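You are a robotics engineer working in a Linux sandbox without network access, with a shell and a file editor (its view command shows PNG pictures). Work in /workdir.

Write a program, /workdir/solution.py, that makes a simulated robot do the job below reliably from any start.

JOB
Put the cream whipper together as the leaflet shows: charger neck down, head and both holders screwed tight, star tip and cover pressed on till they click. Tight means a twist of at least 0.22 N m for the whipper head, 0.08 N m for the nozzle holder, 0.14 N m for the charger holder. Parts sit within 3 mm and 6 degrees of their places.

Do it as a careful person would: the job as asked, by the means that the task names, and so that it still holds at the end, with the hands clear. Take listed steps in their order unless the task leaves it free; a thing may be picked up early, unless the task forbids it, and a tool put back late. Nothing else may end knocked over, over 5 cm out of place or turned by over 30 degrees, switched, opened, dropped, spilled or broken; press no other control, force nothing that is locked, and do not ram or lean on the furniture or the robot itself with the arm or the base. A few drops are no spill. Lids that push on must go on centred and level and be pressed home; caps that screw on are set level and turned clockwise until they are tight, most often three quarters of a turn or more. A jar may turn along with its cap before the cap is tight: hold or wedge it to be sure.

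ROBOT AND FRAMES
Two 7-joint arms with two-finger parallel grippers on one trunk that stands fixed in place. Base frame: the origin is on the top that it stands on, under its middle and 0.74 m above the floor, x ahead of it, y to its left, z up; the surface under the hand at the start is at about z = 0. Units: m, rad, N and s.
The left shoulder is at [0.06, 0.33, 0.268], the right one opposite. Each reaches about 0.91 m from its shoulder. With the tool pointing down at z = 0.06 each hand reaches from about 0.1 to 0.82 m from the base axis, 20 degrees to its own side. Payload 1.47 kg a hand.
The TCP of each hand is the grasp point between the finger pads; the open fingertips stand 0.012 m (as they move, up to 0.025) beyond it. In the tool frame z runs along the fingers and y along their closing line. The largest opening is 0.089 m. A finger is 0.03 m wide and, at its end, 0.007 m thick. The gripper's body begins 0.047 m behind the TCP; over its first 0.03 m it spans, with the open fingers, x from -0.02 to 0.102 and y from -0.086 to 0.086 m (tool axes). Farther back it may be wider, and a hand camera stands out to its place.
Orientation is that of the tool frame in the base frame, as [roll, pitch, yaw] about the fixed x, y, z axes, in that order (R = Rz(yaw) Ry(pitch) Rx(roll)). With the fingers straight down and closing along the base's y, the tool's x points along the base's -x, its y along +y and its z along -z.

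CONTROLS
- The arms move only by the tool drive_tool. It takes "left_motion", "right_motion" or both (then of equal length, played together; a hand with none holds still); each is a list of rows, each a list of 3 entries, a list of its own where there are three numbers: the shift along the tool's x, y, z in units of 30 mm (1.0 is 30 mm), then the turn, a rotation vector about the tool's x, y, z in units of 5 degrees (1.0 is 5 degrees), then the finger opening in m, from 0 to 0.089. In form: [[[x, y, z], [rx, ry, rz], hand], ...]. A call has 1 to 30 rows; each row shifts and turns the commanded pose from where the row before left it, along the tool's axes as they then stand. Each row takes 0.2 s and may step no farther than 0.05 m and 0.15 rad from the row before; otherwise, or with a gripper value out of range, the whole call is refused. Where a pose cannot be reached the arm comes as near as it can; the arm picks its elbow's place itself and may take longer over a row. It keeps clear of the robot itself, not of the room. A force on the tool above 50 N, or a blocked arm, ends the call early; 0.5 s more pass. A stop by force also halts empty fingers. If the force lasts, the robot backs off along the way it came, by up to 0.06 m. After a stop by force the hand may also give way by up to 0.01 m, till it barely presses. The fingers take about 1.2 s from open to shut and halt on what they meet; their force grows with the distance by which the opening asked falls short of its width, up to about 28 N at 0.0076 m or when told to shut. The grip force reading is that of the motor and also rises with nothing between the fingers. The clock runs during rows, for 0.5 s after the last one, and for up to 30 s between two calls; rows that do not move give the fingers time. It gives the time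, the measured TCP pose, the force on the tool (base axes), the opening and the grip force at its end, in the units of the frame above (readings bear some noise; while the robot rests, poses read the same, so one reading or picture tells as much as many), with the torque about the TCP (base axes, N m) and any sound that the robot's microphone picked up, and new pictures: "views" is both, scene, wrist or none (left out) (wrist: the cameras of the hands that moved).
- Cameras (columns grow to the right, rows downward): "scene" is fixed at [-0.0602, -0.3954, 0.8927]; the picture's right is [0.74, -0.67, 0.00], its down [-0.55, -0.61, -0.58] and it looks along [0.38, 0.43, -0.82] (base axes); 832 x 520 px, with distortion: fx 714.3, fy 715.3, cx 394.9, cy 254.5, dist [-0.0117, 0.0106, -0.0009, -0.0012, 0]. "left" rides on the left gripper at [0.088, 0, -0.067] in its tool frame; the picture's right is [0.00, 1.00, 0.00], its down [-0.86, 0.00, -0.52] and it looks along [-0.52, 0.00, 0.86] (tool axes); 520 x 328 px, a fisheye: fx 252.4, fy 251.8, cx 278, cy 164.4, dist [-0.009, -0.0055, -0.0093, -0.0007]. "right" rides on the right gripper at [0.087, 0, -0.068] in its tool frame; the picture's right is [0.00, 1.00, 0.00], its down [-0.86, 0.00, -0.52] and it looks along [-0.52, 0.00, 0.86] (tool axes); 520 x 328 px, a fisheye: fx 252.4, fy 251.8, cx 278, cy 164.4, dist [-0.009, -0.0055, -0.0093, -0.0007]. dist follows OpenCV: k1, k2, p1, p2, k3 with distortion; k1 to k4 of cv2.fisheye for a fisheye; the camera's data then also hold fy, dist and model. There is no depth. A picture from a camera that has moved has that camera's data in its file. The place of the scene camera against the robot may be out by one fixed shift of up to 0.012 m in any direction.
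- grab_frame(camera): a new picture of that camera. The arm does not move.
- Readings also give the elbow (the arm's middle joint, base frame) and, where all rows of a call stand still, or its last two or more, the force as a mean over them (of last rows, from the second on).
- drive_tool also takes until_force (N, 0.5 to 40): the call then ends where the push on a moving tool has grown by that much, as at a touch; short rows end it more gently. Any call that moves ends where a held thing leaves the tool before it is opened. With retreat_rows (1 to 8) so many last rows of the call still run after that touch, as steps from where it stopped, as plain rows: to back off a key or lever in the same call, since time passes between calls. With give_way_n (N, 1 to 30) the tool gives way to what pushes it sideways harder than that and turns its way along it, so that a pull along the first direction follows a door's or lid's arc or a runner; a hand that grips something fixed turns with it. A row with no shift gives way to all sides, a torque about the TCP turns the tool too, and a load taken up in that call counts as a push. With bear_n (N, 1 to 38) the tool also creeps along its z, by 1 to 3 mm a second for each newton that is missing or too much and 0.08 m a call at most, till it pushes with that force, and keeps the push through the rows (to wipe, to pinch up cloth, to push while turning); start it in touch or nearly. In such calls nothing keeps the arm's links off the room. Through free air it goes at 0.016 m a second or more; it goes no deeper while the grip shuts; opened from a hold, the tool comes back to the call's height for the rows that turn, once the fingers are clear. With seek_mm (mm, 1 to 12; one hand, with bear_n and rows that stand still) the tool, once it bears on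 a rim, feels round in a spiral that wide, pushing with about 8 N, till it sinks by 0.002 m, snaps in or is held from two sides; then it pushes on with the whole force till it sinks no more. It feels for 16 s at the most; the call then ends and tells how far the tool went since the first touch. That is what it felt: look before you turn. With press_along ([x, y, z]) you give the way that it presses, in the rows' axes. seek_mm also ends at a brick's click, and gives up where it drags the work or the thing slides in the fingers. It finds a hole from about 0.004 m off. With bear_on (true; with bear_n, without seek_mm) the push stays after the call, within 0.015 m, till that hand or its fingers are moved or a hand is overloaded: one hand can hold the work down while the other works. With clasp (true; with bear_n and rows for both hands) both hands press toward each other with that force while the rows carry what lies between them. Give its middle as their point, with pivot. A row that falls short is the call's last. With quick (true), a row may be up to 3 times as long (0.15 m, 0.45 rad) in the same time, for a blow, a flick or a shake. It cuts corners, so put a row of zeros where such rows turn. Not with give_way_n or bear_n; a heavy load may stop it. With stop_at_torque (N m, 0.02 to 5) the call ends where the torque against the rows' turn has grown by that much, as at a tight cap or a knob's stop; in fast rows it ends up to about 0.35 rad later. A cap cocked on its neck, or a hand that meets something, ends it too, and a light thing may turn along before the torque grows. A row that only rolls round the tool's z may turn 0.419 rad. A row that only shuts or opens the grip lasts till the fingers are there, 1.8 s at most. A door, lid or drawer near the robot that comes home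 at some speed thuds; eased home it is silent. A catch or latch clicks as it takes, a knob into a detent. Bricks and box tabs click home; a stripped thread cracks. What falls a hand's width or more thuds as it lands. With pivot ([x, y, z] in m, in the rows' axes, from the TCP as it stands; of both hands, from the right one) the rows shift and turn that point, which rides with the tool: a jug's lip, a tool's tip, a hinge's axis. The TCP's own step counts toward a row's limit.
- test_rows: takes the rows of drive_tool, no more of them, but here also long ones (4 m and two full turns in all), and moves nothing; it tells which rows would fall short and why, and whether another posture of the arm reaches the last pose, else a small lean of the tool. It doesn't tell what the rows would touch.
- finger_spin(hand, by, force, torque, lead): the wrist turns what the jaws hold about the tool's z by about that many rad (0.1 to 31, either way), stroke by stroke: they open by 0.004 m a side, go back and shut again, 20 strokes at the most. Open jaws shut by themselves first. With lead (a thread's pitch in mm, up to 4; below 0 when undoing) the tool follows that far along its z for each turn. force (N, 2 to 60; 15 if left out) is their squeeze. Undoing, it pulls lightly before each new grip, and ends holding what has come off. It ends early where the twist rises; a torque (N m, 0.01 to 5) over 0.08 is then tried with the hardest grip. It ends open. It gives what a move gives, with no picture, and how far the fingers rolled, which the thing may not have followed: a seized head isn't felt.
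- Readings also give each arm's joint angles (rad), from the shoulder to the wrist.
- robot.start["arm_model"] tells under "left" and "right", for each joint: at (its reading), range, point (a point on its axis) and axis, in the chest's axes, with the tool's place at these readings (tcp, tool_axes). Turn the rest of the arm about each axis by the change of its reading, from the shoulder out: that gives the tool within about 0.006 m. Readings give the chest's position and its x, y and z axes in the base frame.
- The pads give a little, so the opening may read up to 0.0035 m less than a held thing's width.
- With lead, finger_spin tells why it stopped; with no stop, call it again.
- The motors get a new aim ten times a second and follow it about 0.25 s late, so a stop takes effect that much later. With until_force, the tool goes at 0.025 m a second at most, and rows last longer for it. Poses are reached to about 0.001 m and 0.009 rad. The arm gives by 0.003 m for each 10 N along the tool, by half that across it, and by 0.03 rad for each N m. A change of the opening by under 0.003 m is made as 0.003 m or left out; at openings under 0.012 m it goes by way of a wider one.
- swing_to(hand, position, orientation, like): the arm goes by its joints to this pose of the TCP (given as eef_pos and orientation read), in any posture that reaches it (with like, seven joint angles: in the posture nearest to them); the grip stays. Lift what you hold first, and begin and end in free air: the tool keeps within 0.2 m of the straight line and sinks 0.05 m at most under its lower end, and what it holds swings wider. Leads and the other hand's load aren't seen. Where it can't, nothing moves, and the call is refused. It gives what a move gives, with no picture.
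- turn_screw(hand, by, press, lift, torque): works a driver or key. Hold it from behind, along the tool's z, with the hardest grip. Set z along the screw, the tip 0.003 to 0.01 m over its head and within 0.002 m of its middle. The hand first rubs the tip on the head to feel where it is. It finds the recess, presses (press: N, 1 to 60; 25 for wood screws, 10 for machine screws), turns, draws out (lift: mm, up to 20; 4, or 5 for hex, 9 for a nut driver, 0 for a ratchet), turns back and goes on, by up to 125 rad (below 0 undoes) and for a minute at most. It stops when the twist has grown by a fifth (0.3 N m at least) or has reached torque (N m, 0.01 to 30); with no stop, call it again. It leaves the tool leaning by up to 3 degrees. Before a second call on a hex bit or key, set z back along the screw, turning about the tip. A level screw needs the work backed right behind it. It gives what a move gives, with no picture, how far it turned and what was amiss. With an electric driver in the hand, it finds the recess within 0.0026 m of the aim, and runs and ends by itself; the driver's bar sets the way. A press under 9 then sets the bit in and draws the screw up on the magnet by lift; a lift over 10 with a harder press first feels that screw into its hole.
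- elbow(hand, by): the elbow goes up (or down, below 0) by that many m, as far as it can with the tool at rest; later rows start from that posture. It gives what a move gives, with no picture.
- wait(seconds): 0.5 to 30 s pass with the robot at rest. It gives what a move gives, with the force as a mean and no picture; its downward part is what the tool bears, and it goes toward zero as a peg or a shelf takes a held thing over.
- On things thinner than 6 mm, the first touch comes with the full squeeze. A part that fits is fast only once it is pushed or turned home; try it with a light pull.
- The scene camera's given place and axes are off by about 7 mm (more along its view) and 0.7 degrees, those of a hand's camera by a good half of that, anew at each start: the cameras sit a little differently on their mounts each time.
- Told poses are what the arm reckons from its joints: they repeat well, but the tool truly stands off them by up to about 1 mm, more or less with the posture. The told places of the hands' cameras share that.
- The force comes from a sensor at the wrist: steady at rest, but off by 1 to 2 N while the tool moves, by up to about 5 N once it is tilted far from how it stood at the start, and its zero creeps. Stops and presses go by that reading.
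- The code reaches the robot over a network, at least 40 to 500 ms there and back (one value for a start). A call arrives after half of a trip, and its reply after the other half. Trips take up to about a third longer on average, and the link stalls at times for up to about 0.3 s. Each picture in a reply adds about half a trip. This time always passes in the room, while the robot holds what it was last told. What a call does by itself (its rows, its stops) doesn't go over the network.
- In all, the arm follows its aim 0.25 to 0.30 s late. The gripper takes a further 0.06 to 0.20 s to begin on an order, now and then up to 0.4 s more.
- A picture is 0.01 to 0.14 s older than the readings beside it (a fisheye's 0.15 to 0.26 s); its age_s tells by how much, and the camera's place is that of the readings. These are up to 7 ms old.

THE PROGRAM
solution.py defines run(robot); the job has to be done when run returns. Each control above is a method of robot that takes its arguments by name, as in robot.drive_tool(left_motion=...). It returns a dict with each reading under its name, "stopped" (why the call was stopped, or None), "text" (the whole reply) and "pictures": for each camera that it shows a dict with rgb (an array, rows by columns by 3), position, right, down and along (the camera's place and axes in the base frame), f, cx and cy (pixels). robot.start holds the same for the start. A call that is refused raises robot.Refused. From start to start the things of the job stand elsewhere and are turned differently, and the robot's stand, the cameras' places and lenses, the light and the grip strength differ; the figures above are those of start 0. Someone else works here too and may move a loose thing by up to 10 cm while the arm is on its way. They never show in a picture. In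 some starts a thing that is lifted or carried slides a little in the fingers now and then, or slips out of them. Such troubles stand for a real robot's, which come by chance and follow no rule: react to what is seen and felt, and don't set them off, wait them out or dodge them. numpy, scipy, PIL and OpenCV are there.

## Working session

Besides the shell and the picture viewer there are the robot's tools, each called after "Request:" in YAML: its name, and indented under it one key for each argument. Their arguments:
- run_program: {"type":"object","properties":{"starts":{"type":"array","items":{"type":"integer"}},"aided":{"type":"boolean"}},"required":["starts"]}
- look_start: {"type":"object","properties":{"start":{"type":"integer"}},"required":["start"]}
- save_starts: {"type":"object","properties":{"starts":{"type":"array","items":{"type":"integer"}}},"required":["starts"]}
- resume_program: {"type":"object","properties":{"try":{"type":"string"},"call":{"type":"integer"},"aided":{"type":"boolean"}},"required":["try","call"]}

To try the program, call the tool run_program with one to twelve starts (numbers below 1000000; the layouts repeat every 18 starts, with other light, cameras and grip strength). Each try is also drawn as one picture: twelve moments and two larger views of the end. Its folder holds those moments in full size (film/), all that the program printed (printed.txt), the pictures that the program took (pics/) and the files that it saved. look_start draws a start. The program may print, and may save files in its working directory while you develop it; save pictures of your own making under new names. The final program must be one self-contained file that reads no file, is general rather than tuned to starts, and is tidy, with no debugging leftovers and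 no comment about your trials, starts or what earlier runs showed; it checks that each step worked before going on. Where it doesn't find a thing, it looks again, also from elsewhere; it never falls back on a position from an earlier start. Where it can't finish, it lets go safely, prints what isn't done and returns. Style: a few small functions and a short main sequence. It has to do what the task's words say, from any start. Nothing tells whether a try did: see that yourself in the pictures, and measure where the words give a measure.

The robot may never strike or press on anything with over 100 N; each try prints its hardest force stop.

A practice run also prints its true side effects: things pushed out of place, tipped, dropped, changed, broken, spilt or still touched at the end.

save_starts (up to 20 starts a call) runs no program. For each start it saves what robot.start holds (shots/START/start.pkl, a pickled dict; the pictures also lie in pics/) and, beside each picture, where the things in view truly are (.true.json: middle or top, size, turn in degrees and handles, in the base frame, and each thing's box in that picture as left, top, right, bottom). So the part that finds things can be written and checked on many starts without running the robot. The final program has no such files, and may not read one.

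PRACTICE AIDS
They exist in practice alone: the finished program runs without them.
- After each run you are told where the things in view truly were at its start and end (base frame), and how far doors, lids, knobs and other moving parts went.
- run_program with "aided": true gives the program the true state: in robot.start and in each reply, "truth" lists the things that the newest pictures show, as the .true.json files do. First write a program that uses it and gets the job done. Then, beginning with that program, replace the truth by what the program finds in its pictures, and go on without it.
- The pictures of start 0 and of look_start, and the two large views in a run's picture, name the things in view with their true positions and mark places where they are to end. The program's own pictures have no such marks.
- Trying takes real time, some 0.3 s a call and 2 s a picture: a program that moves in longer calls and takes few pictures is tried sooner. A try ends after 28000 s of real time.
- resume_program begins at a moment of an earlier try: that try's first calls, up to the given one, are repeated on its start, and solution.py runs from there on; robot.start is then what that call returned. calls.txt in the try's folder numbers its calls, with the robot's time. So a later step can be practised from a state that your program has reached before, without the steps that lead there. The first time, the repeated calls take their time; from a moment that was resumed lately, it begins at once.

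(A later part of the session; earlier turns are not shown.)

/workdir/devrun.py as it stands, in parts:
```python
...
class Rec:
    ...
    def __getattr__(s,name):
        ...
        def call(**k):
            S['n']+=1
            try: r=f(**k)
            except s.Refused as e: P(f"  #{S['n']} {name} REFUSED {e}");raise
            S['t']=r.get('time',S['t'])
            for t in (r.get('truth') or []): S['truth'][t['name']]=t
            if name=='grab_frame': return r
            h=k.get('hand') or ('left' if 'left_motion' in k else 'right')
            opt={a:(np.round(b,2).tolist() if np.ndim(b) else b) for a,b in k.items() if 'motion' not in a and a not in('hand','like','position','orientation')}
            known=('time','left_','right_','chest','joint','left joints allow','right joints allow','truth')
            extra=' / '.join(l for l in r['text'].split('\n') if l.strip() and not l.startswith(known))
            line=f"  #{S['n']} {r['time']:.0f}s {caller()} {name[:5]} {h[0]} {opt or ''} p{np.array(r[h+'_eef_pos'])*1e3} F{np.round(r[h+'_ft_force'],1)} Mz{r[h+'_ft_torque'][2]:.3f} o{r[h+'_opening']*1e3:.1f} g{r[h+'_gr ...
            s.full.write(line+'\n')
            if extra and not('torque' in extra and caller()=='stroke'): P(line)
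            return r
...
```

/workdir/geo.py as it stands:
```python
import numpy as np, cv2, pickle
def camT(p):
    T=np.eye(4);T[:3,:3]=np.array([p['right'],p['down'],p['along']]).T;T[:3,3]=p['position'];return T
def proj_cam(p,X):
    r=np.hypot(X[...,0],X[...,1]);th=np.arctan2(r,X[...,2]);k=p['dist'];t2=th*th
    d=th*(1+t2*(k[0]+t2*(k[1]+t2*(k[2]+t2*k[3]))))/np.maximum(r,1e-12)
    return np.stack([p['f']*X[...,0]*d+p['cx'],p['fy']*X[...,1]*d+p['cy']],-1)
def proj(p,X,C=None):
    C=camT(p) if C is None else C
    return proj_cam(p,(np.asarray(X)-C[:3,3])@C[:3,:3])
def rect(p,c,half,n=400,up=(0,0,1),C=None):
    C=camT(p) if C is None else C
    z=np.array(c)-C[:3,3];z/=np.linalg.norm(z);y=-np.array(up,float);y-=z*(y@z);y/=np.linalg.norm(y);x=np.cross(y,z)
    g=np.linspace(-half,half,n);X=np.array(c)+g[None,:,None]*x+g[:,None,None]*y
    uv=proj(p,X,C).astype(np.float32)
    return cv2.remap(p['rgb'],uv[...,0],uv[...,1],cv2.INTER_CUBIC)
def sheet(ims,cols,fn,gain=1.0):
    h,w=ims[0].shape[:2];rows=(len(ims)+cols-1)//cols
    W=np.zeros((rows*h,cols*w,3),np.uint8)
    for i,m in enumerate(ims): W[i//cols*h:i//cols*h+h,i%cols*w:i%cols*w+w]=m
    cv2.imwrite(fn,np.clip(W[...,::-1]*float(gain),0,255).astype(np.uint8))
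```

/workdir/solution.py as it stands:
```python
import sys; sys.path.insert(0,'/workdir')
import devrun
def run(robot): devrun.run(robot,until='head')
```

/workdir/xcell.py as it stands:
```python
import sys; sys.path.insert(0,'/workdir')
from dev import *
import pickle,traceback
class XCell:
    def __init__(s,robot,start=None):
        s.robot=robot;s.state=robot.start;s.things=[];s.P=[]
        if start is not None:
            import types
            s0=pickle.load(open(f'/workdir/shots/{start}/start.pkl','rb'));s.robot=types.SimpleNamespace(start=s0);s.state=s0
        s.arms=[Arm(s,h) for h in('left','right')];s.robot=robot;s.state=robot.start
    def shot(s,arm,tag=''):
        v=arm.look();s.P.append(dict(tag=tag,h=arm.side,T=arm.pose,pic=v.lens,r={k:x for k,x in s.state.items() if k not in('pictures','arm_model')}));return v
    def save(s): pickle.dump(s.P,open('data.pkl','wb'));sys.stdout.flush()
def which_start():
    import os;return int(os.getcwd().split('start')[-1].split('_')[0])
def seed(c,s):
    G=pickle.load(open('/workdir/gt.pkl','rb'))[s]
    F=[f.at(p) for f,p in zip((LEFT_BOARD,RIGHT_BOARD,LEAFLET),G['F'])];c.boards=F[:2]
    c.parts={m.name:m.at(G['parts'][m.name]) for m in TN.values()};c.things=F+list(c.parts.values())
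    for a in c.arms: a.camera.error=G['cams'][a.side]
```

```bash
cd /workdir; for s in 1 2 3 9; do echo "##### $s"; cut -c1-220 runs/039_start$s/log.txt; done
```

```text
##### 1
   note sleeve 0.69 at[474.9 203.8  33.4] err[ 0.9 -0.2  1.4] tilt1/0
   note gasket 0.58 at[420.8 293.9  20.6] err[ 0.8 -0.1 -1.4] tilt4/0
   note charger 0.52 at[ 231.4 -276.5   32.8] err[-2.6  0.5 -0.2] tilt1/0
   note star tip 0.48 at[401.8 -75.   16.4] err[-1.2 -1.  -0.6] tilt99/99
   note charger holder 0.73 at[ 298.1 -212.6   25.3] err[-2.9 -0.6  1.3] tilt89/90
   note bottle 0.57 at[320.7  56.3  60.1] err[-0.3  0.3  1.1] tilt0/0
   note piston 0.62 at[ 232.8 -182.8   28.2] err[-2.2  0.2  0.2] tilt0/0
   note head 0.45 at[376.3 217.   38.2] err[ 0.3 -0.   0.2] tilt1/0
   note measuring tube 0.52 at[223.5 199.5  36.1] err[-0.5  1.5  2.1] tilt1/0
   note cover 0.61 at[ 462.1 -249.7   20.2] err[-2.9 -0.7  1.2] tilt88/90
   note nozzle holder 0.39 at[ 472.9 -108.2   19.7] err[-1.1 -1.2 -1.3] tilt91/90
  #54 survey cpu37
   note bottle 0.67 at[321.5  56.2  60.4] err[0.5 0.2 1.4] tilt0/0
  #67 review bottle cpu0
=== sleeve #67 t116 wall199
   note sleeve 0.73 at[473.8 204.   32.4] err[-0.2 -0.   0.4] tilt0/0
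  #76 review sleeve cpu0
   plan sleeve left lean0 z33 w7+16 cpu2
  #81 sight sleeve 0.67 d[0.4 0.1 0. ] err[0.2 0.1 0.4] tilt0/0
  #86 picked sleeve o7.3
  #95 sight bottle 0.42 d[-0.1 -1.8  0. ] err[ 0.4 -1.5  0. ] tilt0/0
  #95 line_up sleeve 0.69 d[ 0.2  0.5 -1.2] err[ 0.2 -0.3  0.4] tilt1/0 | bottle 0.57 d[-0.1  0.7  0. ] err[ 0.4 -0.8  0. ] tilt0/0 rel[ -0.3   0.6 138.9] tilt0.5
  #100 line_up sleeve 0.66 d[ 0.2  0.4 -0.9] err[-0.1 -0.8  0.5] tilt0/0 | bottle 0.54 d[ 0.2 -0.1  0. ] err[ 0.6 -0.9  0. ] tilt0/0 rel[  0.4   0.1 125. ] tilt0.2
  #101 lower True z85.7 F[-0.4  0.2 -0.2]
  #107 inspect sleeve 0.64 d[-0.2 -0.6 -1. ] err[-0.3  0.   0.4] tilt1/0 | bottle 0.59 d[-0.2  0.4  0. ] err[ 0.3 -0.6  0. ] tilt0/0 rel[ 0.1 -0.5 11.9] tilt0.7
  #107 > press_home
=== measuring tube #107 t166 wall278
   note measuring tube 0.68 at[224.  198.7  34.2] err[-0.   0.7  0.2] tilt0/0
  #121 review measuring tube cpu0
   plan measuring tube right lean0 z38 w29+16 cpu1
  #130 sight measuring tube 0.62 d[-1.6 -1.8  0. ] err[-1.6 -1.1  0.2] tilt0/0
  #135 picked measuring tube o29.9
  #143 sight whipper 0.57 d[-1.  -0.7  0. ] err[-0.7 -1.3  0. ] tilt0/0
  #143 line_up measuring tube 0.54 d[ 0.3  0.6 -0.5] err[-0.8  0.   0.8] tilt1/1 | whipper 0.64 d[0.4 0.5 0. ] err[-0.3 -0.8  0. ] tilt0/0 rel[  0.8  -0.4 140.1] tilt1.0
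  #148 line_up measuring tube 0.53 d[ 0.3  0.6 -0.4] err[-0.8 -0.   0.5] tilt0/0 | whipper 0.61 d[-0.1 -0.1  0. ] err[-0.3 -0.8  0. ] tilt0/0 rel[ -0.5  -0.1 124.8] tilt0.1
  #149 230s lower drive r {'until_force': 3} p[321.3  55.8 146.6] F[ 0.4 -0.2  0.5] Mz0.010 o29.9 g24 j7 1.96 stopped in row 30 (right hand): the force on the tool changed by as much as was asked; the commanded pose now 
  #149 lower True z83.3 F[ 0.4 -0.2  0.5]
  #155 inspect measuring tube 0.50 d[0.1 0.4 0.1] err[-0.7 -0.2  0.1] tilt1/0 | whipper 0.60 d[-0.1 -0.2  0. ] err[-0.4 -1.   0. ] tilt0/0 rel[-0.3  1.1 83.4] tilt0.6
  #155 > press_home
=== gasket #155 t234 wall369
   note gasket 0.72 at[420.  293.9  22.7] err[-0.  -0.1  0.7] tilt1/0
  #166 review gasket cpu0
   plan gasket none cpu0
  #166 > unpeg
   plan gasket left lean0 z-9 w43+16 cpu0
  #172 sight gasket 0.81 d[-0.1 -0.2  0. ] err[-0.1 -0.3  0.7] tilt1/0
  #178 271s unpeg drive l {'until_force': 5} p[425.5 404.3  23.7] F[-0.8  0.5  1.1] Mz0.000 o41.1 g0 j7 -0.10 stopped in row 10 (left hand): the force on the tool changed by as much as was asked; the commanded pose now l
   note gasket 0.80 at[426.1 404.6   2.8] err[ 0.1 -0.4 -0.2] tilt1/0
  #191 review gasket cpu0
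   plan gasket left lean30 z9 w7+16 cpu1
  #197 sight gasket 0.74 d[-0.9 -0.4  0. ] err[-0.8 -0.8 -0.2] tilt1/0
  #200 299s pick drive l {'until_force': 2} p[426.  422.8  29.4] F[-0.2 -0.1  1.4] Mz-0.020 o23.1 g0 j7 -0.31 stopped in row 3 (left hand): the force on the tool changed by as much as was asked; the commanded pose now li
  #203 picked gasket o4.7
  #212 sight whipper 0.48 d[0.8 0.1 0. ] err[ 0.4 -0.9  0. ] tilt0/0
  #212 line_up gasket 0.68 d[ 1.  -0.2 -0.4] err[ 0.2 -0.8  0.7] tilt2/2 | whipper 0.53 d[-0.1 -0.1  0. ] err[ 0.3 -1.   0. ] tilt0/0 rel[ -4.1   1.1 156.2] tilt1.8
  #217 line_up gasket 0.66 d[ 1.2 -0.4 -0.4] err[ 0.2 -1.   0.5] tilt0/0 | whipper 0.55 d[0.1 0.  0. ] err[ 0.4 -1.   0. ] tilt0/0 rel[ -0.2   0.  139. ] tilt0.1
  #218 322s lower drive l {'until_force': 3} p[330.8  70.5 160.3] F[-0.9 -0.1  1.9] Mz-0.060 o4.7 g26 j7 0.22 stopped in row 7 (left hand): the force on the tool changed by as much as was asked; the commanded pose now li
  #218 lower True z131.2 F[-0.9 -0.1  1.9]
  #224 inspect gasket 0.71 d[ 0.8 -0.1 -0.2] err[ 0.3 -0.3 -0.3] tilt10/10 | whipper 0.62 d[-0.2 -0.1  0. ] err[ 0.2 -1.1  0. ] tilt0/0 rel[  0.1   0.2 127.3] tilt10.0
  #224 > press_home
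  #234 sight whipper 0.56 d[0.9 1.5 0. ] err[1.2 0.4 0. ] tilt0/0
  #249 push<37 clicked False z150.7
  #261 inspect gasket 0.71 d[-0.  -0.  -0.6] err[-0.3  0.8 -0.5] tilt0/0 | whipper 0.61 d[-0.5 -0.4  0. ] err[ 0.7 -0.   0. ] tilt0/0 rel[ -0.   -0.2 120. ] tilt0.5
=== head #261 t371 wall554
END #261 t371 wall554 cpu53
##### 2
   note sleeve 0.65 at[310.9 251.4  33. ] err[-0.1  0.4  1. ] tilt0/0
   note gasket 0.57 at[407.2 236.1  19.8] err[ 0.2  0.1 -2.2] tilt1/0
   note charger 0.69 at[ 344.5 -212.7   41.6] err[-0.5  0.3 -0.4] tilt0/0
   note star tip 0.54 at[ 428.2 -202.5   17.4] err[0.2 0.5 0.4] tilt100/99
   note charger holder 0.77 at[ 394.7 -282.5   24.5] err[-0.3  0.5  0.5] tilt89/90
   note bottle 0.57 at[335.1  17.2  60.9] err[0.1 0.2 1.9] tilt0/0
   note piston 0.63 at[ 292.  -269.1   27.9] err[-0.   0.9 -0.1] tilt1/0
   note head 0.43 at[396.2 129.2  37.8] err[ 0.2  0.2 -0.2] tilt0/0
   note measuring tube 0.58 at[184.1  81.8  20.6] err[ 0.1 -0.2  1.6] tilt82/82
   note cover 0.66 at[ 294.  -168.7   20.2] err[0.  0.3 1.2] tilt90/90
   note nozzle holder 0.30 at[ 474.8 -145.8   20.5] err[ 0.8  0.2 -0.5] tilt89/90
  #54 survey cpu38
   note bottle 0.49 at[334.9  16.3  60.4] err[-0.1 -0.7  1.4] tilt1/0
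  #67 review bottle cpu1
=== sleeve #67 t112 wall192
   note sleeve 0.62 at[310.9 250.7  33.1] err[-0.1 -0.3  1.1] tilt0/0
  #78 review sleeve cpu0
   plan sleeve left lean0 z33 w7+16 cpu2
  #83 sight sleeve 0.69 d[ 0.3 -0.3  0. ] err[ 0.2 -0.6  1.1] tilt0/0
  #88 picked sleeve o7.2
   route1 right cpu1 n0 watch
   route1 right cpu0 n0 watch
   route1 right cpu1 n0 watch
  #95 sight bottle 0.58 d[0.4 0.1 0. ] err[ 0.3 -0.6  0. ] tilt0/0
  #95 line_up sleeve 0.72 d[-0.3  0.1 -0.6] err[ 0.4 -1.2  0.4] tilt1/1 | bottle 0.65 d[-0.3 -0.1  0. ] err[-0.1 -0.7  0. ] tilt0/0 rel[  0.3   0.3 138.9] tilt0.6
  #100 line_up sleeve 0.70 d[-0.4  0.1 -1. ] err[ 0.4 -0.5  0.8] tilt0/0 | bottle 0.58 d[0. 0. 0.] err[-0.1 -0.7  0. ] tilt0/0 rel[  0.5  -1.9 125.3] tilt0.1
  #105 line_up sleeve 0.69 d[-0.2  0.  -1.1] err[ 0.5 -1.2  0.4] tilt0/0 | bottle 0.59 d[-0.1  0.1  0. ] err[-0.2 -0.6  0. ] tilt0/0 rel[ -0.2   0.4 124.9] tilt0.2
  #106 lower True z85.7 F[ 0.8  0.1 -0.2]
  #112 inspect sleeve 0.68 d[-0.5 -0.1 -1.6] err[ 0.2 -0.7 -0.6] tilt1/0 | bottle 0.71 d[ 0.2 -0.4  0. ] err[ 0.  -1.1  0. ] tilt0/0 rel[ 0.   0.7 10.9] tilt0.9
  #112 > press_home
=== measuring tube #112 t172 wall284
   note measuring tube 0.60 at[184.3  81.5  20.6] err[ 0.3 -0.5  1.6] tilt82/82
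  #127 review measuring tube cpu0
   plan measuring tube right lean75 z54 w29+16 cpu3
  #136 sight measuring tube 0.63 d[-0.7  1.2  0. ] err[-0.3  0.5  1.6] tilt82/82
  #141 picked measuring tube o29.5
  #151 sight whipper 0.57 d[-0.9  0.6  0. ] err[-0.9 -0.5  0. ] tilt0/0
  #151 line_up measuring tube 0.57 d[-0.  -0.1 -0.5] err[0.2 0.6 0.6] tilt0/1 | whipper 0.64 d[0.4 0.4 0. ] err[-0.5 -0.   0. ] tilt0/0 rel[ -1.2   0.6 140.9] tilt0.2
  #156 line_up measuring tube 0.61 d[ 0.1 -0.  -0.6] err[0.  0.5 0.7] tilt1/1 | whipper 0.59 d[ 0.1 -0.   0. ] err[-0.4 -0.1  0. ] tilt0/0 rel[ -0.8  -0.5 125. ] tilt0.5
  #161 line_up measuring tube 0.62 d[ 0.2  0.  -0.6] err[ 0.3 -0.2  0.7] tilt0/0 | whipper 0.60 d[ 0.  -0.1  0. ] err[-0.4 -0.2  0. ] tilt0/0 rel[ -0.3   0.  125. ] tilt0.2
  #162 253s lower drive r {'until_force': 3} p[350.9   5.9 143.3] F[-0.1 -1.8 -0.3] Mz-0.170 o29.5 g27 j7 0.58 stopped in row 30 (right hand): the force on the tool changed by as much as was asked; the commanded pose now
  #162 lower True z83.2 F[-0.1 -1.8 -0.3]
  #168 inspect measuring tube 0.51 d[ 0.1 -0.2 -0.5] err[-1.1 -0.6 -0.4] tilt0/0 | whipper 0.56 d[0.  0.1 0. ] err[-0.4 -0.1  0. ] tilt0/0 rel[-0.7  0.5 82.9] tilt0.2
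  #168 > press_home
=== gasket #168 t258 wall398
   note gasket 0.67 at[406.9 235.6  23.5] err[-0.1 -0.4  1.5] tilt0/0
  #183 review gasket cpu0
   plan gasket none cpu0
  #183 > unpeg
   plan gasket left lean0 z-9 w43+16 cpu0
  #188 sight gasket 0.70 d[0.6 0.  0. ] err[ 0.5 -0.4  1.5] tilt0/0
  #192 290s unpeg drive l  p[408.4 235.9  60.2] F[0.5 0.  0.4] Mz-0.010 o40.3 g1 j7 2.50 stopped in row 1 (left hand): the held thing left the tool; the commanded pose is now the measured one
  #194 296s unpeg drive l {'until_force': 5} p[409.8 344.5  24.1] F[0.5 0.  0.3] Mz-0.010 o40.0 g0 j7 2.17 stopped in row 10 (left hand): the force on the tool changed by as much as was asked; the commanded pose now lies
   note gasket 0.02 REJ at[412.5 335.    2.4] err[  3.5  91.  -18.6] tilt1/28
   note gasket 0.55 at[408.9 242.3  20.4] err[-0.1 -1.7 -0.6] tilt19/28
  #208 review gasket cpu2
   note gasket 0.51 at[409.2 243.   22.2] err[ 0.2 -1.   1.2] tilt20/28
  #220 review gasket cpu0
   plan gasket none cpu0
  #220 > unpeg
   plan gasket left lean15 z-9 w43+16 cpu1
  #225 sight gasket 0.60 d[0.3 0.1 0. ] err[ 0.5 -0.9  1.2] tilt20/28
  #229 349s unpeg drive l  p[407.9 239.1  60.4] F[0.5 0.  0.3] Mz-0.010 o38.9 g0 j7 1.37 stopped in row 1 (left hand): the held thing left the tool; the commanded pose is now the measured one
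  #231 355s unpeg drive l {'until_force': 5} p[410.  339.5  25.3] F[ 0.4 -0.1  0.6] Mz-0.010 o40.9 g0 j7 1.01 stopped in row 9 (left hand): the force on the tool changed by as much as was asked; the commanded pose now li
   note gasket 0.02 REJ at[413.  339.5   2.5] err[  3.   95.5 -18.5] tilt0/28
   note gasket 0.64 at[409.8 242.2  22.2] err[-0.2 -1.8  1.2] tilt25/28
  #244 review gasket cpu2
   note gasket 0.56 at[409.3 242.1  21. ] err[-0.7 -1.9  0. ] tilt23/28
  #254 review gasket cpu0
   plan gasket none cpu0
  #254 > unpeg
   plan gasket left lean15 z-7 w43+16 cpu2
  #259 sight gasket 0.34 d[0.5 1.4 0. ] err[-0.2 -0.5  0. ] tilt23/28
  #263 404s unpeg drive l  p[408.  240.7  60.7] F[0.4 0.  0.3] Mz-0.020 o49.7 g0 j7 -2.08 stopped in row 1 (left hand): the held thing left the tool; the commanded pose is now the measured one
  #265 410s unpeg drive l {'until_force': 5} p[409.2 341.9  25.8] F[0.  0.3 1.4] Mz0.000 o40.0 g0 j7 -2.41 stopped in row 10 (left hand): the force on the tool changed by as much as was asked; the commanded pose now lies
   note gasket 0.03 REJ at[414.3 346.4   2.5] err[  4.3 102.4 -18.5] tilt0/27
   note gasket 0.60 at[409.9 243.1  22.5] err[-0.1 -0.9  1.5] tilt27/27
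  #278 review gasket cpu2
   note gasket 0.63 at[410.  243.4  23.2] err[-0.  -0.6  2.2] tilt28/27
  #288 review gasket cpu0
   plan gasket none cpu0
  #288 > unpeg
   plan gasket left lean30 z-9 w43+16 cpu0
  #293 sight gasket 0.66 d[ 0.1 -0.5  0. ] err[ 0.1 -1.1  2.2] tilt28/27
  #297 457s unpeg drive l  p[409.  239.9  59.1] F[ 0.   0.  -0.2] Mz-0.010 o40.0 g0 j7 1.54 stopped in row 1 (left hand): the held thing left the tool; the commanded pose is now the measured one
  #299 463s unpeg drive l {'until_force': 5} p[410.  341.3  24.8] F[-0.2 -0.1  1.3] Mz-0.010 o40.0 g0 j7 1.29 stopped in row 9 (left hand): the force on the tool changed by as much as was asked; the commanded pose now li
   note gasket 0.02 REJ at[413.2 352.7   2.5] err[  3.2 108.7 -18.5] tilt0/27
   note gasket 0.68 at[410.6 242.1  22. ] err[ 0.6 -1.9  1. ] tilt27/27
  #312 review gasket cpu1
   note gasket 0.52 at[409.8 241.6  20.5] err[-0.2 -2.4 -0.5] tilt25/27
  #324 review gasket cpu0
   plan gasket none cpu0
  #324 > unpeg
   plan gasket left lean15 z-9 w43+16 cpu2
  #329 sight gasket 0.63 d[-0.1 -0.3  0. ] err[-0.3 -2.6 -0.5] tilt25/27
  #335 519s unpeg drive l {'until_force': 5} p[404.4 337.7  26.7] F[0.  0.3 1.1] Mz0.000 o40.9 g0 j7 0.55 stopped in row 9 (left hand): the force on the tool changed by as much as was asked; the commanded pose now lies o
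   note gasket 0.02 REJ at[413.3 351.3   2.4] err[  3.3 107.3 -18.6] tilt0/27
   note gasket 0.37 at[405.9 237.3  20.7] err[-4.1 -6.7 -0.3] tilt4/27
  #348 review gasket cpu3
   note gasket 0.56 at[409.5 242.2  20.5] err[-0.5 -1.8 -0.5] tilt22/27
  #357 review gasket cpu0
   plan gasket none cpu0
  #357 > unpeg
   plan gasket left lean15 z-9 w43+16 cpu1
  #362 sight gasket 0.33 d[1.4 1.6 0. ] err[ 0.8 -0.3 -0.5] tilt22/27
  #366 564s unpeg drive l  p[405.4 235.6  60.9] F[ 0.2 -0.1  0.5] Mz-0.020 o40.3 g0 j7 -2.03 stopped in row 1 (left hand): the held thing left the tool; the commanded pose is now the measured one
  #368 570s unpeg drive l {'until_force': 5} p[404.5 336.4  26. ] F[-0.4  0.4  1.8] Mz0.000 o40.3 g0 j7 -2.37 stopped in row 10 (left hand): the force on the tool changed by as much as was asked; the commanded pose now l
  #370 TROUBLE the gasket cannot be taken the right way <run>fit_part>put_on>fetch>
Trouble with the gasket: the gasket cannot be taken the right way.
  #370 > take_stock
   note bottle 0.56 at[334.9  16.5  67.6] err[-0.  -0.5  1.6] tilt0/0
  #384 review bottle cpu4
   note gasket 0.02 REJ at[414.4 347.7   2.3] err[  4.4 103.7 -18.7] tilt1/27
   note gasket 0.64 at[409.8 242.   22.3] err[-0.2 -2.   1.3] tilt24/27
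  #395 review gasket cpu2
   note gasket 0.55 at[409.3 242.   21. ] err[-0.7 -2.  -0. ] tilt21/27
  #405 review gasket cpu0
   plan gasket none cpu0
  #405 > unpeg
   plan gasket left lean15 z-7 w43+16 cpu2
  #410 sight gasket 0.38 d[0.2 0.9 0. ] err[-0.5 -1.1 -0. ] tilt21/27
  #414 638s unpeg drive l  p[407.2 239.7  61. ] F[ 0.  -0.3  0.4] Mz0.000 o40.9 g1 j7 -1.98 stopped in row 1 (left hand): the held thing left the tool; the commanded pose is now the measured one
  #416 644s unpeg drive l {'until_force': 5} p[409.8 341.3  27.8] F[ 0.  -0.3  1.3] Mz0.000 o40.3 g1 j7 -2.33 stopped in row 10 (left hand): the force on the tool changed by as much as was asked; the commanded pose now l
   note gasket 0.74 at[410.7 343.    4.1] err[-0.3 -1.   1.1] tilt0/0
  #429 review gasket cpu0
   plan gasket left lean30 z9 w7+16 cpu0
  #434 sight gasket 0.84 d[-0.5 -0.4  0. ] err[-0.8 -1.5  1.1] tilt0/0
  #437 674s pick drive l {'until_force': 2} p[420.7 358.5  29.5] F[0.1 0.1 0.5] Mz0.020 o23.2 g0 j7 -0.40 stopped in row 3 (left hand): the force on the tool changed by as much as was asked; the commanded pose now lies o
  #440 picked gasket o4.3
  #449 sight whipper 0.46 d[-0.3 -0.3  0. ] err[-0.3 -0.8  0. ] tilt0/0
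  #449 line_up gasket 0.67 d[ 0.3  0.6 -1.2] err[ 0.  -1.1 -0.3] tilt1/0 | whipper 0.58 d[-0.1  0.6  0. ] err[-0.4 -0.3  0. ] tilt0/0 rel[ -1.9  -1.8 155.2] tilt0.8
< truncated lines 200-405 >
...nothing moved
  #129 TROUBLE the right arm refused: it found no way there; nothing moved <run>fit_part>put_on>fetch>pick>reach_for>go>swing>call>
Trouble with the sleeve: the right arm refused: it found no way there; nothing moved.
  #129 > take_stock
  #130 213s take_stock swing r  p[ 393.2 -322.3  333. ] F[-0.1  0.5  0.3] Mz-0.010 o23.6 g0 j7 -1.04 head pan, tilt: [0.054, 1.131]
  #131 215s take_stock swing r  p[ 220.2 -519.5  350.1] F[ 0.   0.6 -0.1] Mz0.000 o23.6 g0 j7 -2.03 head pan, tilt: [0.054, 1.131]
  #132 217s look_round swing l  p[347.3 266.  266.5] F[ 0.2 -0.2 -0.1] Mz-0.010 o88.8 g0 j7 -1.71 head pan, tilt: [0.054, 1.131]
  #133 218s look_round swing l  p[198.   52.  148.2] F[-0.1 -0.1 -0.2] Mz-0.010 o88.8 g0 j7 -1.41 head pan, tilt: [0.054, 1.131]
  #134 219s look wait r {'seconds': 0.5} p[ 220.4 -519.2  349.9] F[0.2 0.4 0. ] Mz-0.010 o23.6 g0 j7 -2.02 head pan, tilt: [0.054, 1.131]
  #136 223s look_round swing l  p[219.7  51.5 148.6] F[-0.3  0.1  0.1] Mz-0.010 o88.8 g0 j7 0.26 head pan, tilt: [0.054, 1.131]
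  #137 224s look wait r {'seconds': 0.5} p[ 220.5 -519.1  349.9] F[0.1 0.5 0.1] Mz-0.010 o23.6 g0 j7 -2.02 head pan, tilt: [0.054, 1.131]
  #139 227s look_round swing l  p[216.5  71.5 147.9] F[ 0.   0.  -0.1] Mz-0.020 o88.8 g0 j7 1.98 head pan, tilt: [0.054, 1.131]
  #140 228s look wait r {'seconds': 0.5} p[ 220.5 -519.1  349.9] F[0.2 0.5 0. ] Mz-0.010 o23.6 g0 j7 -2.02 head pan, tilt: [0.054, 1.131]
   note bottle 0.56 at[209.7  60.1  60.8] err[-0.3  2.1  1.8] tilt0/0
  #141 review bottle cpu0
  #142 229s look_round swing l  p[217.8  71.  188.2] F[-0.2  0.3 -0.3] Mz-0.020 o88.8 g0 j7 1.96 head pan, tilt: [0.054, 1.131]
  #143 231s look_round swing l  p[129.8 114.2 155.2] F[ 0.3 -0.1  0. ] Mz0.000 o88.8 g0 j7 0.93 head pan, tilt: [0.054, 1.131]
  #144 233s look_round swing l  p[ 67.5 180.8 140.3] F[ 0.1 -0.2 -0.3] Mz-0.010 o88.8 g0 j7 -0.10 head pan, tilt: [0.054, 1.131]
  #145 234s look wait r {'seconds': 0.5} p[ 220.5 -519.1  349.9] F[0.  0.4 0. ] Mz-0.010 o23.6 g0 j7 -2.02 head pan, tilt: [0.054, 1.131]
  #147 236s look_round swing l  p[112.7 201.  169. ] F[-0.3 -0.7 -0.2] Mz-0.060 o88.8 g0 j7 0.57 head pan, tilt: [0.054, 1.131]
  #148 237s look wait r {'seconds': 0.5} p[ 220.5 -519.   349.9] F[0.2 0.5 0. ] Mz-0.010 o23.6 g0 j7 -2.02 head pan, tilt: [0.054, 1.131]
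  #150 239s look_round swing l  p[ 75.2 205.2 144.7] F[-0.1  0.2 -0.1] Mz-0.010 o88.8 g0 j7 -0.14 head pan, tilt: [0.054, 1.131]
  #151 240s look_round swing l  p[ 44.8 194.5 140.1] F[ 0.1 -0.1 -0.3] Mz0.010 o88.8 g0 j7 -0.83 head pan, tilt: [0.054, 1.131]
  #152 241s look wait r {'seconds': 0.5} p[ 220.5 -519.1  349.9] F[ 0.2  0.5 -0.1] Mz-0.010 o23.6 g0 j7 -2.02 head pan, tilt: [0.054, 1.131]
   note sleeve 0.67 at[ 64.2 201.4  23.7] err[0.2 1.4 0.7] tilt0/0
  #153 review sleeve cpu0
   plan sleeve right lean30 z39 w7+16 cpu6
  #154 249s reach_for swing l  p[153.2 171.9 218.4] F[-0.2  0.1 -0.1] Mz-0.030 o88.8 g0 j7 -1.23 head pan, tilt: [0.054, 1.131]
  #155 250s reach_for swing l  p[273.7 298.7 294. ] F[ 0.1 -0.2 -0.4] Mz-0.010 o88.8 g0 j7 -1.63 head pan, tilt: [0.054, 1.131]
  #156 252s reach_for swing l  p[218.6 520.6 350.6] F[-0.3 -0.1 -0.2] Mz-0.020 o88.8 g0 j7 -2.03 head pan, tilt: [0.054, 1.131]
  #157 255s reach_for swing r  p[ 392.3 -324.3  334.6] F[-0.1  0.4  0.4] Mz-0.010 o23.6 g0 j7 -1.06 head pan, tilt: [0.054, 1.131]
  #158 256s reach_for swing r  p[358.6 -19.7 241.1] F[-0.2  0.3  0.3] Mz0.000 o23.6 g0 j7 -0.08 head pan, tilt: [0.054, 1.131]
  #159 swing_to REFUSED it found no way there; nothing moved
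  #159 TROUBLE the right arm refused: it found no way there; nothing moved <run>fit_part>put_on>fetch>pick>reach_for>go>swing>call>
Trouble with the sleeve: the right arm refused: it found no way there; nothing moved.
  #159 > take_stock
  #160 259s take_stock swing r  p[ 393.3 -324.8  332.9] F[-0.2  0.7  0.2] Mz0.010 o23.6 g0 j7 -1.06 head pan, tilt: [0.054, 1.131]
  #161 261s take_stock swing r  p[ 219.9 -520.9  349.7] F[0.  0.7 0.4] Mz-0.020 o23.6 g0 j7 -2.02 head pan, tilt: [0.054, 1.131]
  #162 262s look_round swing l  p[347.3 266.9 266. ] F[-0.4  0.1 -0.2] Mz-0.020 o88.8 g0 j7 -1.71 head pan, tilt: [0.054, 1.131]
  #163 264s look_round swing l  p[199.2  51.6 147.9] F[-0.2 -0.2 -0.2] Mz-0.010 o88.8 g0 j7 -1.41 head pan, tilt: [0.054, 1.131]
  #164 265s look wait r {'seconds': 0.5} p[ 219.8 -520.9  349.5] F[-0.2  0.5  0.2] Mz-0.010 o23.6 g0 j7 -2.02 head pan, tilt: [0.054, 1.131]
  #166 268s look_round swing l  p[219.5  51.3 147.9] F[-0.5 -0.1 -0.1] Mz-0.010 o88.8 g0 j7 0.26 head pan, tilt: [0.054, 1.131]
  #167 269s look wait r {'seconds': 0.5} p[ 219.8 -520.9  349.5] F[0.  0.5 0.2] Mz-0.020 o23.6 g0 j7 -2.02 head pan, tilt: [0.054, 1.131]
  #169 272s look_round swing l  p[216.9  71.2 147.7] F[-0.2 -0.3  0. ] Mz0.000 o88.8 g0 j7 1.98 head pan, tilt: [0.054, 1.131]
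  #170 273s look wait r {'seconds': 0.5} p[ 219.8 -520.9  349.5] F[-0.2  0.6  0.2] Mz-0.020 o23.6 g0 j7 -2.02 head pan, tilt: [0.054, 1.131]
   note bottle 0.55 at[209.5  60.1  61. ] err[-0.5  2.1  2. ] tilt0/0
  #171 review bottle cpu0
  #172 274s look_round swing l  p[216.5  71.4 187.7] F[ 0.1 -0.3 -0.2] Mz-0.010 o88.8 g0 j7 1.97 head pan, tilt: [0.054, 1.131]
  #173 276s look_round swing l  p[128.6 113.7 155. ] F[-0.3 -0.4 -0.1] Mz-0.020 o88.8 g0 j7 0.93 head pan, tilt: [0.054, 1.131]
  #174 278s look_round swing l  p[ 67.1 181.1 140.1] F[ 0.  -0.1 -0.3] Mz-0.020 o88.8 g0 j7 -0.10 head pan, tilt: [0.054, 1.131]
  #175 279s look wait r {'seconds': 0.5} p[ 219.8 -520.9  349.5] F[-0.2  0.7  0.1] Mz-0.010 o23.6 g0 j7 -2.02 head pan, tilt: [0.054, 1.131]
  #177 281s look_round swing l  p[112.2 200.9 169.4] F[-0.2 -0.1 -0.2] Mz-0.020 o88.8 g0 j7 0.57 head pan, tilt: [0.054, 1.131]
  #178 282s look wait r {'seconds': 0.5} p[ 219.8 -520.9  349.5] F[-0.1  0.5  0.3] Mz-0.010 o23.6 g0 j7 -2.02 head pan, tilt: [0.054, 1.131]
  #180 284s look_round swing l  p[ 75.6 205.5 144.7] F[ 0.1 -0.6 -0.1] Mz-0.010 o88.8 g0 j7 -0.14 head pan, tilt: [0.054, 1.131]
  #181 286s look_round swing l  p[ 44.9 195.  139.8] F[ 0.4 -0.2 -0.1] Mz0.020 o88.8 g0 j7 -0.83 head pan, tilt: [0.054, 1.131]
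  #182 286s look wait r {'seconds': 0.5} p[ 219.7 -520.9  349.5] F[-0.2  0.6  0.2] Mz-0.010 o23.6 g0 j7 -2.02 head pan, tilt: [0.054, 1.131]
   note sleeve 0.68 at[ 64.2 201.3  23.8] err[0.2 1.3 0.8] tilt0/0
  #183 review sleeve cpu0
   plan sleeve right lean30 z39 w7+16 cpu6
  #184 294s reach_for swing l  p[152.  173.  217.4] F[-0.5 -0.4 -0.1] Mz-0.030 o88.8 g0 j7 -1.23 head pan, tilt: [0.054, 1.131]
  #185 296s reach_for swing l  p[273.9 298.1 294.3] F[ 0.2 -0.6  0.1] Mz-0.020 o88.8 g0 j7 -1.63 head pan, tilt: [0.054, 1.131]
  #186 298s reach_for swing l  p[221.  519.3 349.8] F[-0.2 -0.3  0.1] Mz-0.010 o88.8 g0 j7 -2.02 head pan, tilt: [0.054, 1.131]
  #187 300s reach_for swing r  p[ 393.  -323.3  331.5] F[0.1 0.4 0. ] Mz-0.010 o23.6 g0 j7 -1.04 head pan, tilt: [0.054, 1.131]
  #188 302s reach_for swing r  p[358.4 -20.1 238.8] F[-0.3  0.8  0.4] Mz0.010 o23.6 g0 j7 -0.06 head pan, tilt: [0.054, 1.131]
  #189 swing_to REFUSED it found no way there; nothing moved
  #189 TROUBLE the right arm refused: it found no way there; nothing moved <run>fit_part>put_on>fetch>pick>reach_for>go>swing>call>
Trouble with the sleeve: the right arm refused: it found no way there; nothing moved.
  #189 > take_stock
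  #190 305s take_stock swing r  p[ 392.6 -322.   332.1] F[-0.1  0.8  0.3] Mz0.000 o23.6 g0 j7 -1.04 head pan, tilt: [0.054, 1.131]
  #191 307s take_stock swing r  p[ 219.1 -519.4  349.5] F[0.  0.8 0.8] Mz-0.020 o23.6 g0 j7 -2.02 head pan, tilt: [0.054, 1.131]
  #192 308s look_round swing l  p[348.  265.1 266.1] F[ 0.  -0.1  0.1] Mz-0.020 o88.8 g0 j7 -1.71 head pan, tilt: [0.054, 1.131]
  #193 310s look_round swing l  p[199.7  51.6 147.7] F[ 0.1 -0.1  0.2] Mz-0.010 o88.8 g0 j7 -1.41 head pan, tilt: [0.054, 1.131]
  #194 311s look wait r {'seconds': 0.5} p[ 219.9 -519.5  350.3] F[0.  0.6 0.3] Mz0.000 o23.6 g0 j7 -2.02 head pan, tilt: [0.054, 1.131]
  #196 314s look_round swing l  p[219.8  51.3 147.7] F[-0.3 -0.4  0.3] Mz-0.010 o88.8 g0 j7 0.26 head pan, tilt: [0.054, 1.131]
  #197 315s look wait r {'seconds': 0.5} p[ 219.9 -519.5  350.3] F[0.  0.5 0.3] Mz-0.010 o23.6 g0 j7 -2.02 head pan, tilt: [0.054, 1.131]
  #199 318s look_round swing l  p[216.3  71.2 147.8] F[ 0.3 -0.1  0.1] Mz-0.020 o88.8 g0 j7 1.98 head pan, tilt: [0.054, 1.131]
  #200 319s look wait r {'seconds': 0.5} p[ 219.9 -519.5  350.3] F[0.  0.7 0.4] Mz0.000 o23.6 g0 j7 -2.02 head pan, tilt: [0.054, 1.131]
   note bottle 0.56 at[209.4  60.1  60.8] err[-0.6  2.1  1.8] tilt0/0
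  #201 review bottle cpu0
  #202 321s look_round swing l  p[217.3  70.9 188.4] F[-0.1 -0.2 -0.2] Mz-0.020 o88.8 g0 j7 1.97 head pan, tilt: [0.054, 1.131]
  #203 323s look_round swing l  p[129.  113.7 155.7] F[ 0.1 -0.2  0.3] Mz-0.020 o88.8 g0 j7 0.93 head pan, tilt: [0.054, 1.131]
  #204 324s look_round swing l  p[ 67.3 181.7 140.2] F[ 0.5 -0.3  0.5] Mz0.010 o88.8 g0 j7 -0.10 head pan, tilt: [0.054, 1.131]
  #205 326s look wait r {'seconds': 0.5} p[ 219.9 -519.5  350.3] F[-0.1  0.6  0.4] Mz0.000 o23.6 g0 j7 -2.02 head pan, tilt: [0.054, 1.131]
  #207 327s look_round swing l  p[112.5 200.9 168.9] F[-0.3 -0.3  0.2] Mz-0.030 o88.8 g0 j7 0.57 head pan, tilt: [0.054, 1.131]
  #208 328s look wait r {'seconds': 0.5} p[ 220.  -519.4  350.3] F[0.  0.7 0.4] Mz-0.010 o23.6 g0 j7 -2.02 head pan, tilt: [0.054, 1.131]
  #210 330s look_round swing l  p[ 75.1 205.  144.6] F[0.2 0.4 0.2] Mz0.000 o88.8 g0 j7 -0.13 head pan, tilt: [0.054, 1.131]
  #211 332s look_round swing l  p[ 44.2 194.8 139.7] F[ 0.  -0.2  0.5] Mz-0.010 o88.8 g0 j7 -0.83 head pan, tilt: [0.054, 1.131]
  #212 333s look wait r {'seconds': 0.5} p[ 219.9 -519.5  350.3] F[0.  0.7 0.4] Mz-0.010 o23.6 g0 j7 -2.02 head pan, tilt: [0.054, 1.131]
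   note sleeve 0.66 at[ 64.1 201.4  23.9] err[0.1 1.4 0.9] tilt0/0
  #213 review sleeve cpu0
   plan sleeve right lean30 z41 w7+16 cpu7
  #214 341s reach_for swing l  p[152.2 172.2 217.2] F[-0.1 -0.2  0. ] Mz-0.020 o88.8 g0 j7 -1.23 head pan, tilt: [0.054, 1.131]
  #215 343s reach_for swing l  p[273.5 297.5 293.5] F[-0.2 -0.3  0.2] Mz-0.020 o88.8 g0 j7 -1.63 head pan, tilt: [0.054, 1.131]
  #216 345s reach_for swing l  p[220.9 518.9 349.2] F[-0.1 -0.2  0.1] Mz0.000 o88.8 g0 j7 -2.02 head pan, tilt: [0.054, 1.131]
  #217 347s reach_for swing r  p[ 391.1 -314.4  328.9] F[-0.4  0.5  0.2] Mz-0.020 o23.6 g0 j7 -1.02 head pan, tilt: [0.054, 1.131]
  #218 349s reach_for swing r  p[351.  -14.8 236.2] F[0.  0.8 0.5] Mz0.000 o23.6 g0 j7 -0.02 head pan, tilt: [0.054, 1.131]
  #219 swing_to REFUSED it found no way there; nothing moved
  #219 TROUBLE the right arm refused: it found no way there; nothing moved <run>fit_part>put_on>fetch>pick>reach_for>go>swing>call>
Trouble with the sleeve: the right arm refused: it found no way there; nothing moved.
  #219 > take_stock
  #220 351s take_stock swing r  p[ 392.2 -317.2  328.1] F[0.1 0.4 0.3] Mz-0.010 o23.6 g0 j7 -1.02 head pan, tilt: [0.054, 1.131]
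  #221 354s take_stock swing r  p[ 220.4 -519.7  350.2] F[-0.1  0.7  0.4] Mz-0.010 o23.6 g0 j7 -2.02 head pan, tilt: [0.054, 1.131]
  #222 356s look_round swing l  p[346.5 267.1 266.7] F[-0.2 -0.2  0.4] Mz0.000 o88.8 g0 j7 -1.71 head pan, tilt: [0.054, 1.131]
  #223 358s look_round swing l  p[198.4  52.8 148.5] F[ 0.2 -0.4  0.2] Mz-0.010 o88.8 g0 j7 -1.41 head pan, tilt: [0.054, 1.131]
  #224 359s look wait r {'seconds': 0.5} p[ 220.3 -519.7  350.2] F[-0.4  0.7  0.3] Mz-0.020 o23.6 g0 j7 -2.02 head pan, tilt: [0.054, 1.131]
  #226 362s look_round swing l  p[219.5  51.9 147.9] F[-0.1  0.1  0.2] Mz0.000 o88.8 g0 j7 0.26 head pan, tilt: [0.054, 1.131]
  #227 363s look wait r {'seconds': 0.5} p[ 220.3 -519.7  350.2] F[-0.4  0.7  0.6] Mz-0.020 o23.6 g0 j7 -2.02 head pan, tilt: [0.054, 1.131]
  #229 366s look_round swing l  p[216.4  71.2 147.7] F[-0.4 -0.2  0.3] Mz0.000 o88.8 g0 j7 1.98 head pan, tilt: [0.054, 1.131]
  #230 368s look wait r {'seconds': 0.5} p[ 220.3 -519.7  350.2] F[-0.4  0.7  0.5] Mz-0.010 o23.6 g0 j7 -2.02 head pan, tilt: [0.054, 1.131]
   note bottle 0.56 at[209.5  59.9  60.9] err[-0.5  1.9  1.9] tilt0/0
  #231 review bottle cpu0
  #232 369s look_round swing l  p[216.6  71.2 187.2] F[ 0.3 -0.3  0.2] Mz-0.010 o88.8 g0 j7 1.96 head pan, tilt: [0.054, 1.131]
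  #233 371s look_round swing l  p[129.  114.5 154.7] F[0.  0.2 0.3] Mz0.000 o88.8 g0 j7 0.93 head pan, tilt: [0.054, 1.131]
  #234 373s look_round swing l  p[ 67.3 181.2 140. ] F[-0.1 -0.3  0.4] Mz-0.020 o88.8 g0 j7 -0.10 head pan, tilt: [0.054, 1.131]
  #235 374s look wait r {'seconds': 0.5} p[ 220.3 -519.7  350.2] F[-0.4  0.7  0.4] Mz-0.020 o23.6 g0 j7 -2.02 head pan, tilt: [0.054, 1.131]
  #237 376s look_round swing l  p[112.2 201.1 169.3] F[-0.2  0.  -0.1] Mz0.000 o88.8 g0 j7 0.57 head pan, tilt: [0.054, 1.131]
  #238 377s look wait r {'seconds': 0.5} p[ 220.3 -519.7  350.2] F[-0.4  0.9  0.4] Mz-0.020 o23.6 g0 j7 -2.02 head pan, tilt: [0.054, 1.131]
  #240 378s look_round swing l  p[ 75.4 205.7 145.3] F[-0.2 -0.4  0.1] Mz-0.020 o88.8 g0 j7 -0.14 head pan, tilt: [0.054, 1.131]
  #241 380s look_round swing l  p[ 45.1 195.5 140.4] F[ 0.3 -0.1  0.3] Mz0.010 o88.8 g0 j7 -0.83 head pan, tilt: [0.054, 1.131]
  #242 381s look wait r {'seconds': 0.5} p[ 220.3 -519.7  350.2] F[-0.2  0.7  0.6] Mz-0.020 o23.6 g0 j7 -2.02 head pan, tilt: [0.054, 1.131]
   note sleeve 0.65 at[ 64.2 201.2  24. ] err[0.2 1.2 1. ] tilt0/0
  #243 review sleeve cpu0
   plan sleeve right lean30 z41 w7+16 cpu7
  #244 389s reach_for swing l  p[151.6 172.8 217.9] F[-0.1 -0.3  0.4] Mz0.000 o88.8 g0 j7 -1.23 head pan, tilt: [0.054, 1.131]
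  #245 391s reach_for swing l  p[272.6 297.6 293.9] F[-0.4 -0.7  0.1] Mz-0.010 o88.8 g0 j7 -1.63 head pan, tilt: [0.054, 1.131]
  #246 392s reach_for swing l  p[219.7 520.5 349.9] F[0.  0.  0.4] Mz0.000 o88.8 g0 j7 -2.02 head pan, tilt: [0.054, 1.131]
  #247 395s reach_for swing r  p[ 391.5 -314.6  327.1] F[-0.1  0.9  0.3] Mz-0.010 o23.6 g0 j7 -1.01 head pan, tilt: [0.054, 1.131]
  #248 397s reach_for swing r  p[349.3 -14.5 234. ] F[0.2 1.  0.6] Mz0.000 o23.6 g0 j7 0.01 head pan, tilt: [0.054, 1.131]
  #249 swing_to REFUSED it found no way there; nothing moved
  #249 TROUBLE the right arm refused: it found no way there; nothing moved <run>fit_part>put_on>fetch>pick>reach_for>go>swing>call>
Trouble with the sleeve: the right arm refused: it found no way there; nothing moved.
  #249 TROUBLE the sleeve could not be fitted <run>fit_part>
Stopped, since the sleeve could not be fitted. Not fitted: sleeve, measuring tube, gasket, head, piston, nozzle holder, charger, charger holder, star tip, cover.
  #250 400s clear_hands swing r  p[ 392.2 -315.4  327. ] F[-0.1  0.9  0.5] Mz-0.010 o23.6 g0 j7 -1.02 head pan, tilt: [0.054, 1.131]
  #251 402s clear_hands swing r  p[ 219.7 -519.3  350.4] F[-0.4  0.8  0.5] Mz-0.010 o23.6 g0 j7 -2.02 head pan, tilt: [0.054, 1.131]
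END #251 t402 wall544 cpu91
```

```bash
cd /workdir && sed -i "s/'right joints allow','truth')/'right joints allow','truth','head pan')/" devrun.py && cat > lg.sh <<'EOF'
#!/bin/bash
# lg.sh RUN START [width] [pattern to start from]
grep -v 'head pan, tilt: [^/]*$' /workdir/runs/$1_start$2/log.txt | sed -n "/${4:-.}/,\$p" | sed 's/stopped in row \([0-9]*\) ([a-z ]*): \(.\{0,24\}\)[^/]*/STOP\1 \2/; s/\[ */[/g; s/  */ /g' | cut -c1-${3:-170}
EOF
./lg.sh 039 3 150 '=== measuring' | grep -v 'line_up\|note' | head -50; ./lg.sh 039 9 170 | head -24
```

```text
=== measuring tube #112 t183 wall296
 #124 review measuring tube cpu0
 plan measuring tube right lean75 z54 w29+16 cpu3
 #136 sight measuring tube 0.74 d[-0.9 -0.3 0. ] err[-0.6 -0.8 1. ] tilt83/82
 #141 picked measuring tube o29.6
 #152 sight whipper 0.49 d[1.9 0.1 0. ] err[1.3 -0.1 0. ] tilt0/0
 #163 269s lower drive r {'until_force': 3} p[238.6 -99.2 146.3] F[-0.1 0.5 0.3] Mz-0.090 o29.6 g22 j7 0.24 STOP30 the force on the tool ch
 #163 lower True z83.6 F[-0.1 0.5 0.3]
 #169 inspect measuring tube 0.50 d[-0.1 0.6 0.9] err[1.4 0.6 1.2] tilt0/0 | whipper 0.60 d[0.7 -0.2 0. ] err[1.1 -0.4 0. ] tilt0/0 rel[-0.8 0.1 84.5]
 #169 > press_home
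=== gasket #169 t273 wall421
 #184 review gasket cpu0
 plan gasket none cpu0
 #184 > unpeg
 plan gasket left lean0 z-9 w43+16 cpu0
 #189 sight gasket 0.70 d[0.2 1. 0. ] err[0.1 1.3 1.5] tilt0/0
 #193 308s unpeg drive l p[319.9 181.5 60.4] F[-0.6 0. -0.1] Mz0.000 o41.1 g0 j7 -2.15 STOP1 the held thing left the 
 #195 314s unpeg drive l {'until_force': 5} p[320.5 285.5 24.2] F[-0.4 -0.3 0.6] Mz-0.010 o41.1 g1 j7 -2.42 STOP10 the force on the tool ch
 #209 review gasket cpu0
 plan gasket left lean30 z9 w7+16 cpu0
 #216 sight gasket 0.82 d[-0.2 -1.3 0. ] err[-0.5 -1.1 0.7] tilt1/0
 #222 picked gasket o4.4
 #230 sight whipper 0.46 d[-2.1 -0.7 0. ] err[-0.9 -1.1 0. ] tilt0/0
 #241 lower True z129.7 F[-1. 0. -0.1]
 #247 inspect gasket 0.82 d[3.3 -0.7 1.4] err[-0.5 -0.9 0. ] tilt0/0 | whipper 0.61 d[-0.4 0.2 0. ] err[-0.2 -1.1 0. ] tilt0/0 rel[-0.3 0.2 129.5] til
 #247 > press_home
 #256 sight whipper 0.60 d[0.6 0. 0. ] err[0.4 -1. 0. ] tilt0/0
 #272 410s push drive r p[224.7 -107.5 149.9] F[-0.4 0.2 -0.3] Mz0.020 o35.9 g0 j7 -1.99 STOP6 the held thing left the 
 #272 push<37 clicked False z149.9
 #285 inspect gasket 0.69 d[-0.1 0. -1. ] err[-0.3 -1.3 -0.3] tilt0/0 | whipper 0.63 d[-1.2 0.2 0. ] err[-0.8 -0.8 0. ] tilt0/0 rel[0.4 0.5 120.2] til
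=== head #285 t427 wall612
END #285 t427 wall612 cpu55
 note sleeve 0.63 at[113.2 195.9 28.6] err[-1.8 0.9 0.6] tilt12/11
 note gasket 0.57 at[319. 331.8 20.4] err[-1. 1.8 -1.6] tilt0/0
 note charger 0.55 at[371.7 -37.7 41.5] err[-0.3 0.3 -0.5] tilt1/0
 note star tip 0.48 at[201.3 -109.3 17.5] err[-1.7 -0.3 0.5] tilt101/99
 note charger holder 0.77 at[153.9 -124.7 25.2] err[-1.1 -0.7 1.2] tilt89/90
 note bottle 0.49 at[209. 58.4 59.4] err[-1. 0.4 0.4] tilt0/0
 note piston 0.58 at[206.5 -227.6 28.1] err[-0.5 -1.6 0.1] tilt1/0
 note head 0.42 at[357.7 222. 38.4] err[-1.3 1. 0.4] tilt1/0
 note measuring tube 0.52 at[279.1 437.2 20.8] err[-1.9 2.2 1.8] tilt81/82
 note cover 0.57 at[126.3 -187.8 19.4] err[-1.7 -0.8 0.4] tilt91/90
 note nozzle holder 0.35 at[464. -162.7 12.1] err[-0. -0.7 1.1] tilt90/90
 #55 survey cpu41
 note bottle 0.56 at[209.4 59.8 60.9] err[-0.6 1.8 1.9] tilt0/0
 #68 review bottle cpu0
=== sleeve #68 t112 wall205
 note sleeve 0.67 at[115. 196.3 28.8] err[0. 1.3 0.8] tilt11/11
 #79 review sleeve cpu0
 plan sleeve right lean30 z39 w7+16 cpu6
 #88 sight sleeve 0.08 d[3.8 -2.8 0. ] err[54.8 -6.4 5.8] tilt11/0
 #88 TROUBLE the sleeve is not where it was <run>fit_part>put_on>fetch>pick>reach_for>sight>
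Trouble with the sleeve: the sleeve is not where it was.
 #88 > take_stock
 note bottle 0.56 at[209.3 60. 60.9] err[-0.7 2. 1.9] tilt0/0
 #102 review bottle cpu0
```

View /workdir/runs/039_start9/film.png

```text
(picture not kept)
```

```bash
cd /workdir && for d in runs/0*; do if grep -qi 'gasket' $d/solution.py 2>/dev/null; then echo $d $(wc -l < $d/log.txt 2>/dev/null); fi; done | tr '\n' ';'; echo; grep -n -i -A28 'def .*gasket\|def .*peg' ex1.py ex2.py | cut -c1-190 | head -70
```

```text
runs/004_start0;runs/009_start1 56;runs/009_start3 56;runs/009_start7 56;runs/010_start1 28;runs/012_start1 31;runs/013_start1 30;runs/014_start1 23;runs/015_start1 20;runs/016_start1 18;runs/017_start1 50;runs/018_start1 32;runs/019_start1 24;runs/020_start1 40;runs/021_start1 16;runs/022_start1 24;runs/023_start1 24;runs/024_start1 9;runs/025_start1 25;runs/026_start1 30;runs/027_start1 30;bash: runs/004_start0/log.txt: No such file or directory
```

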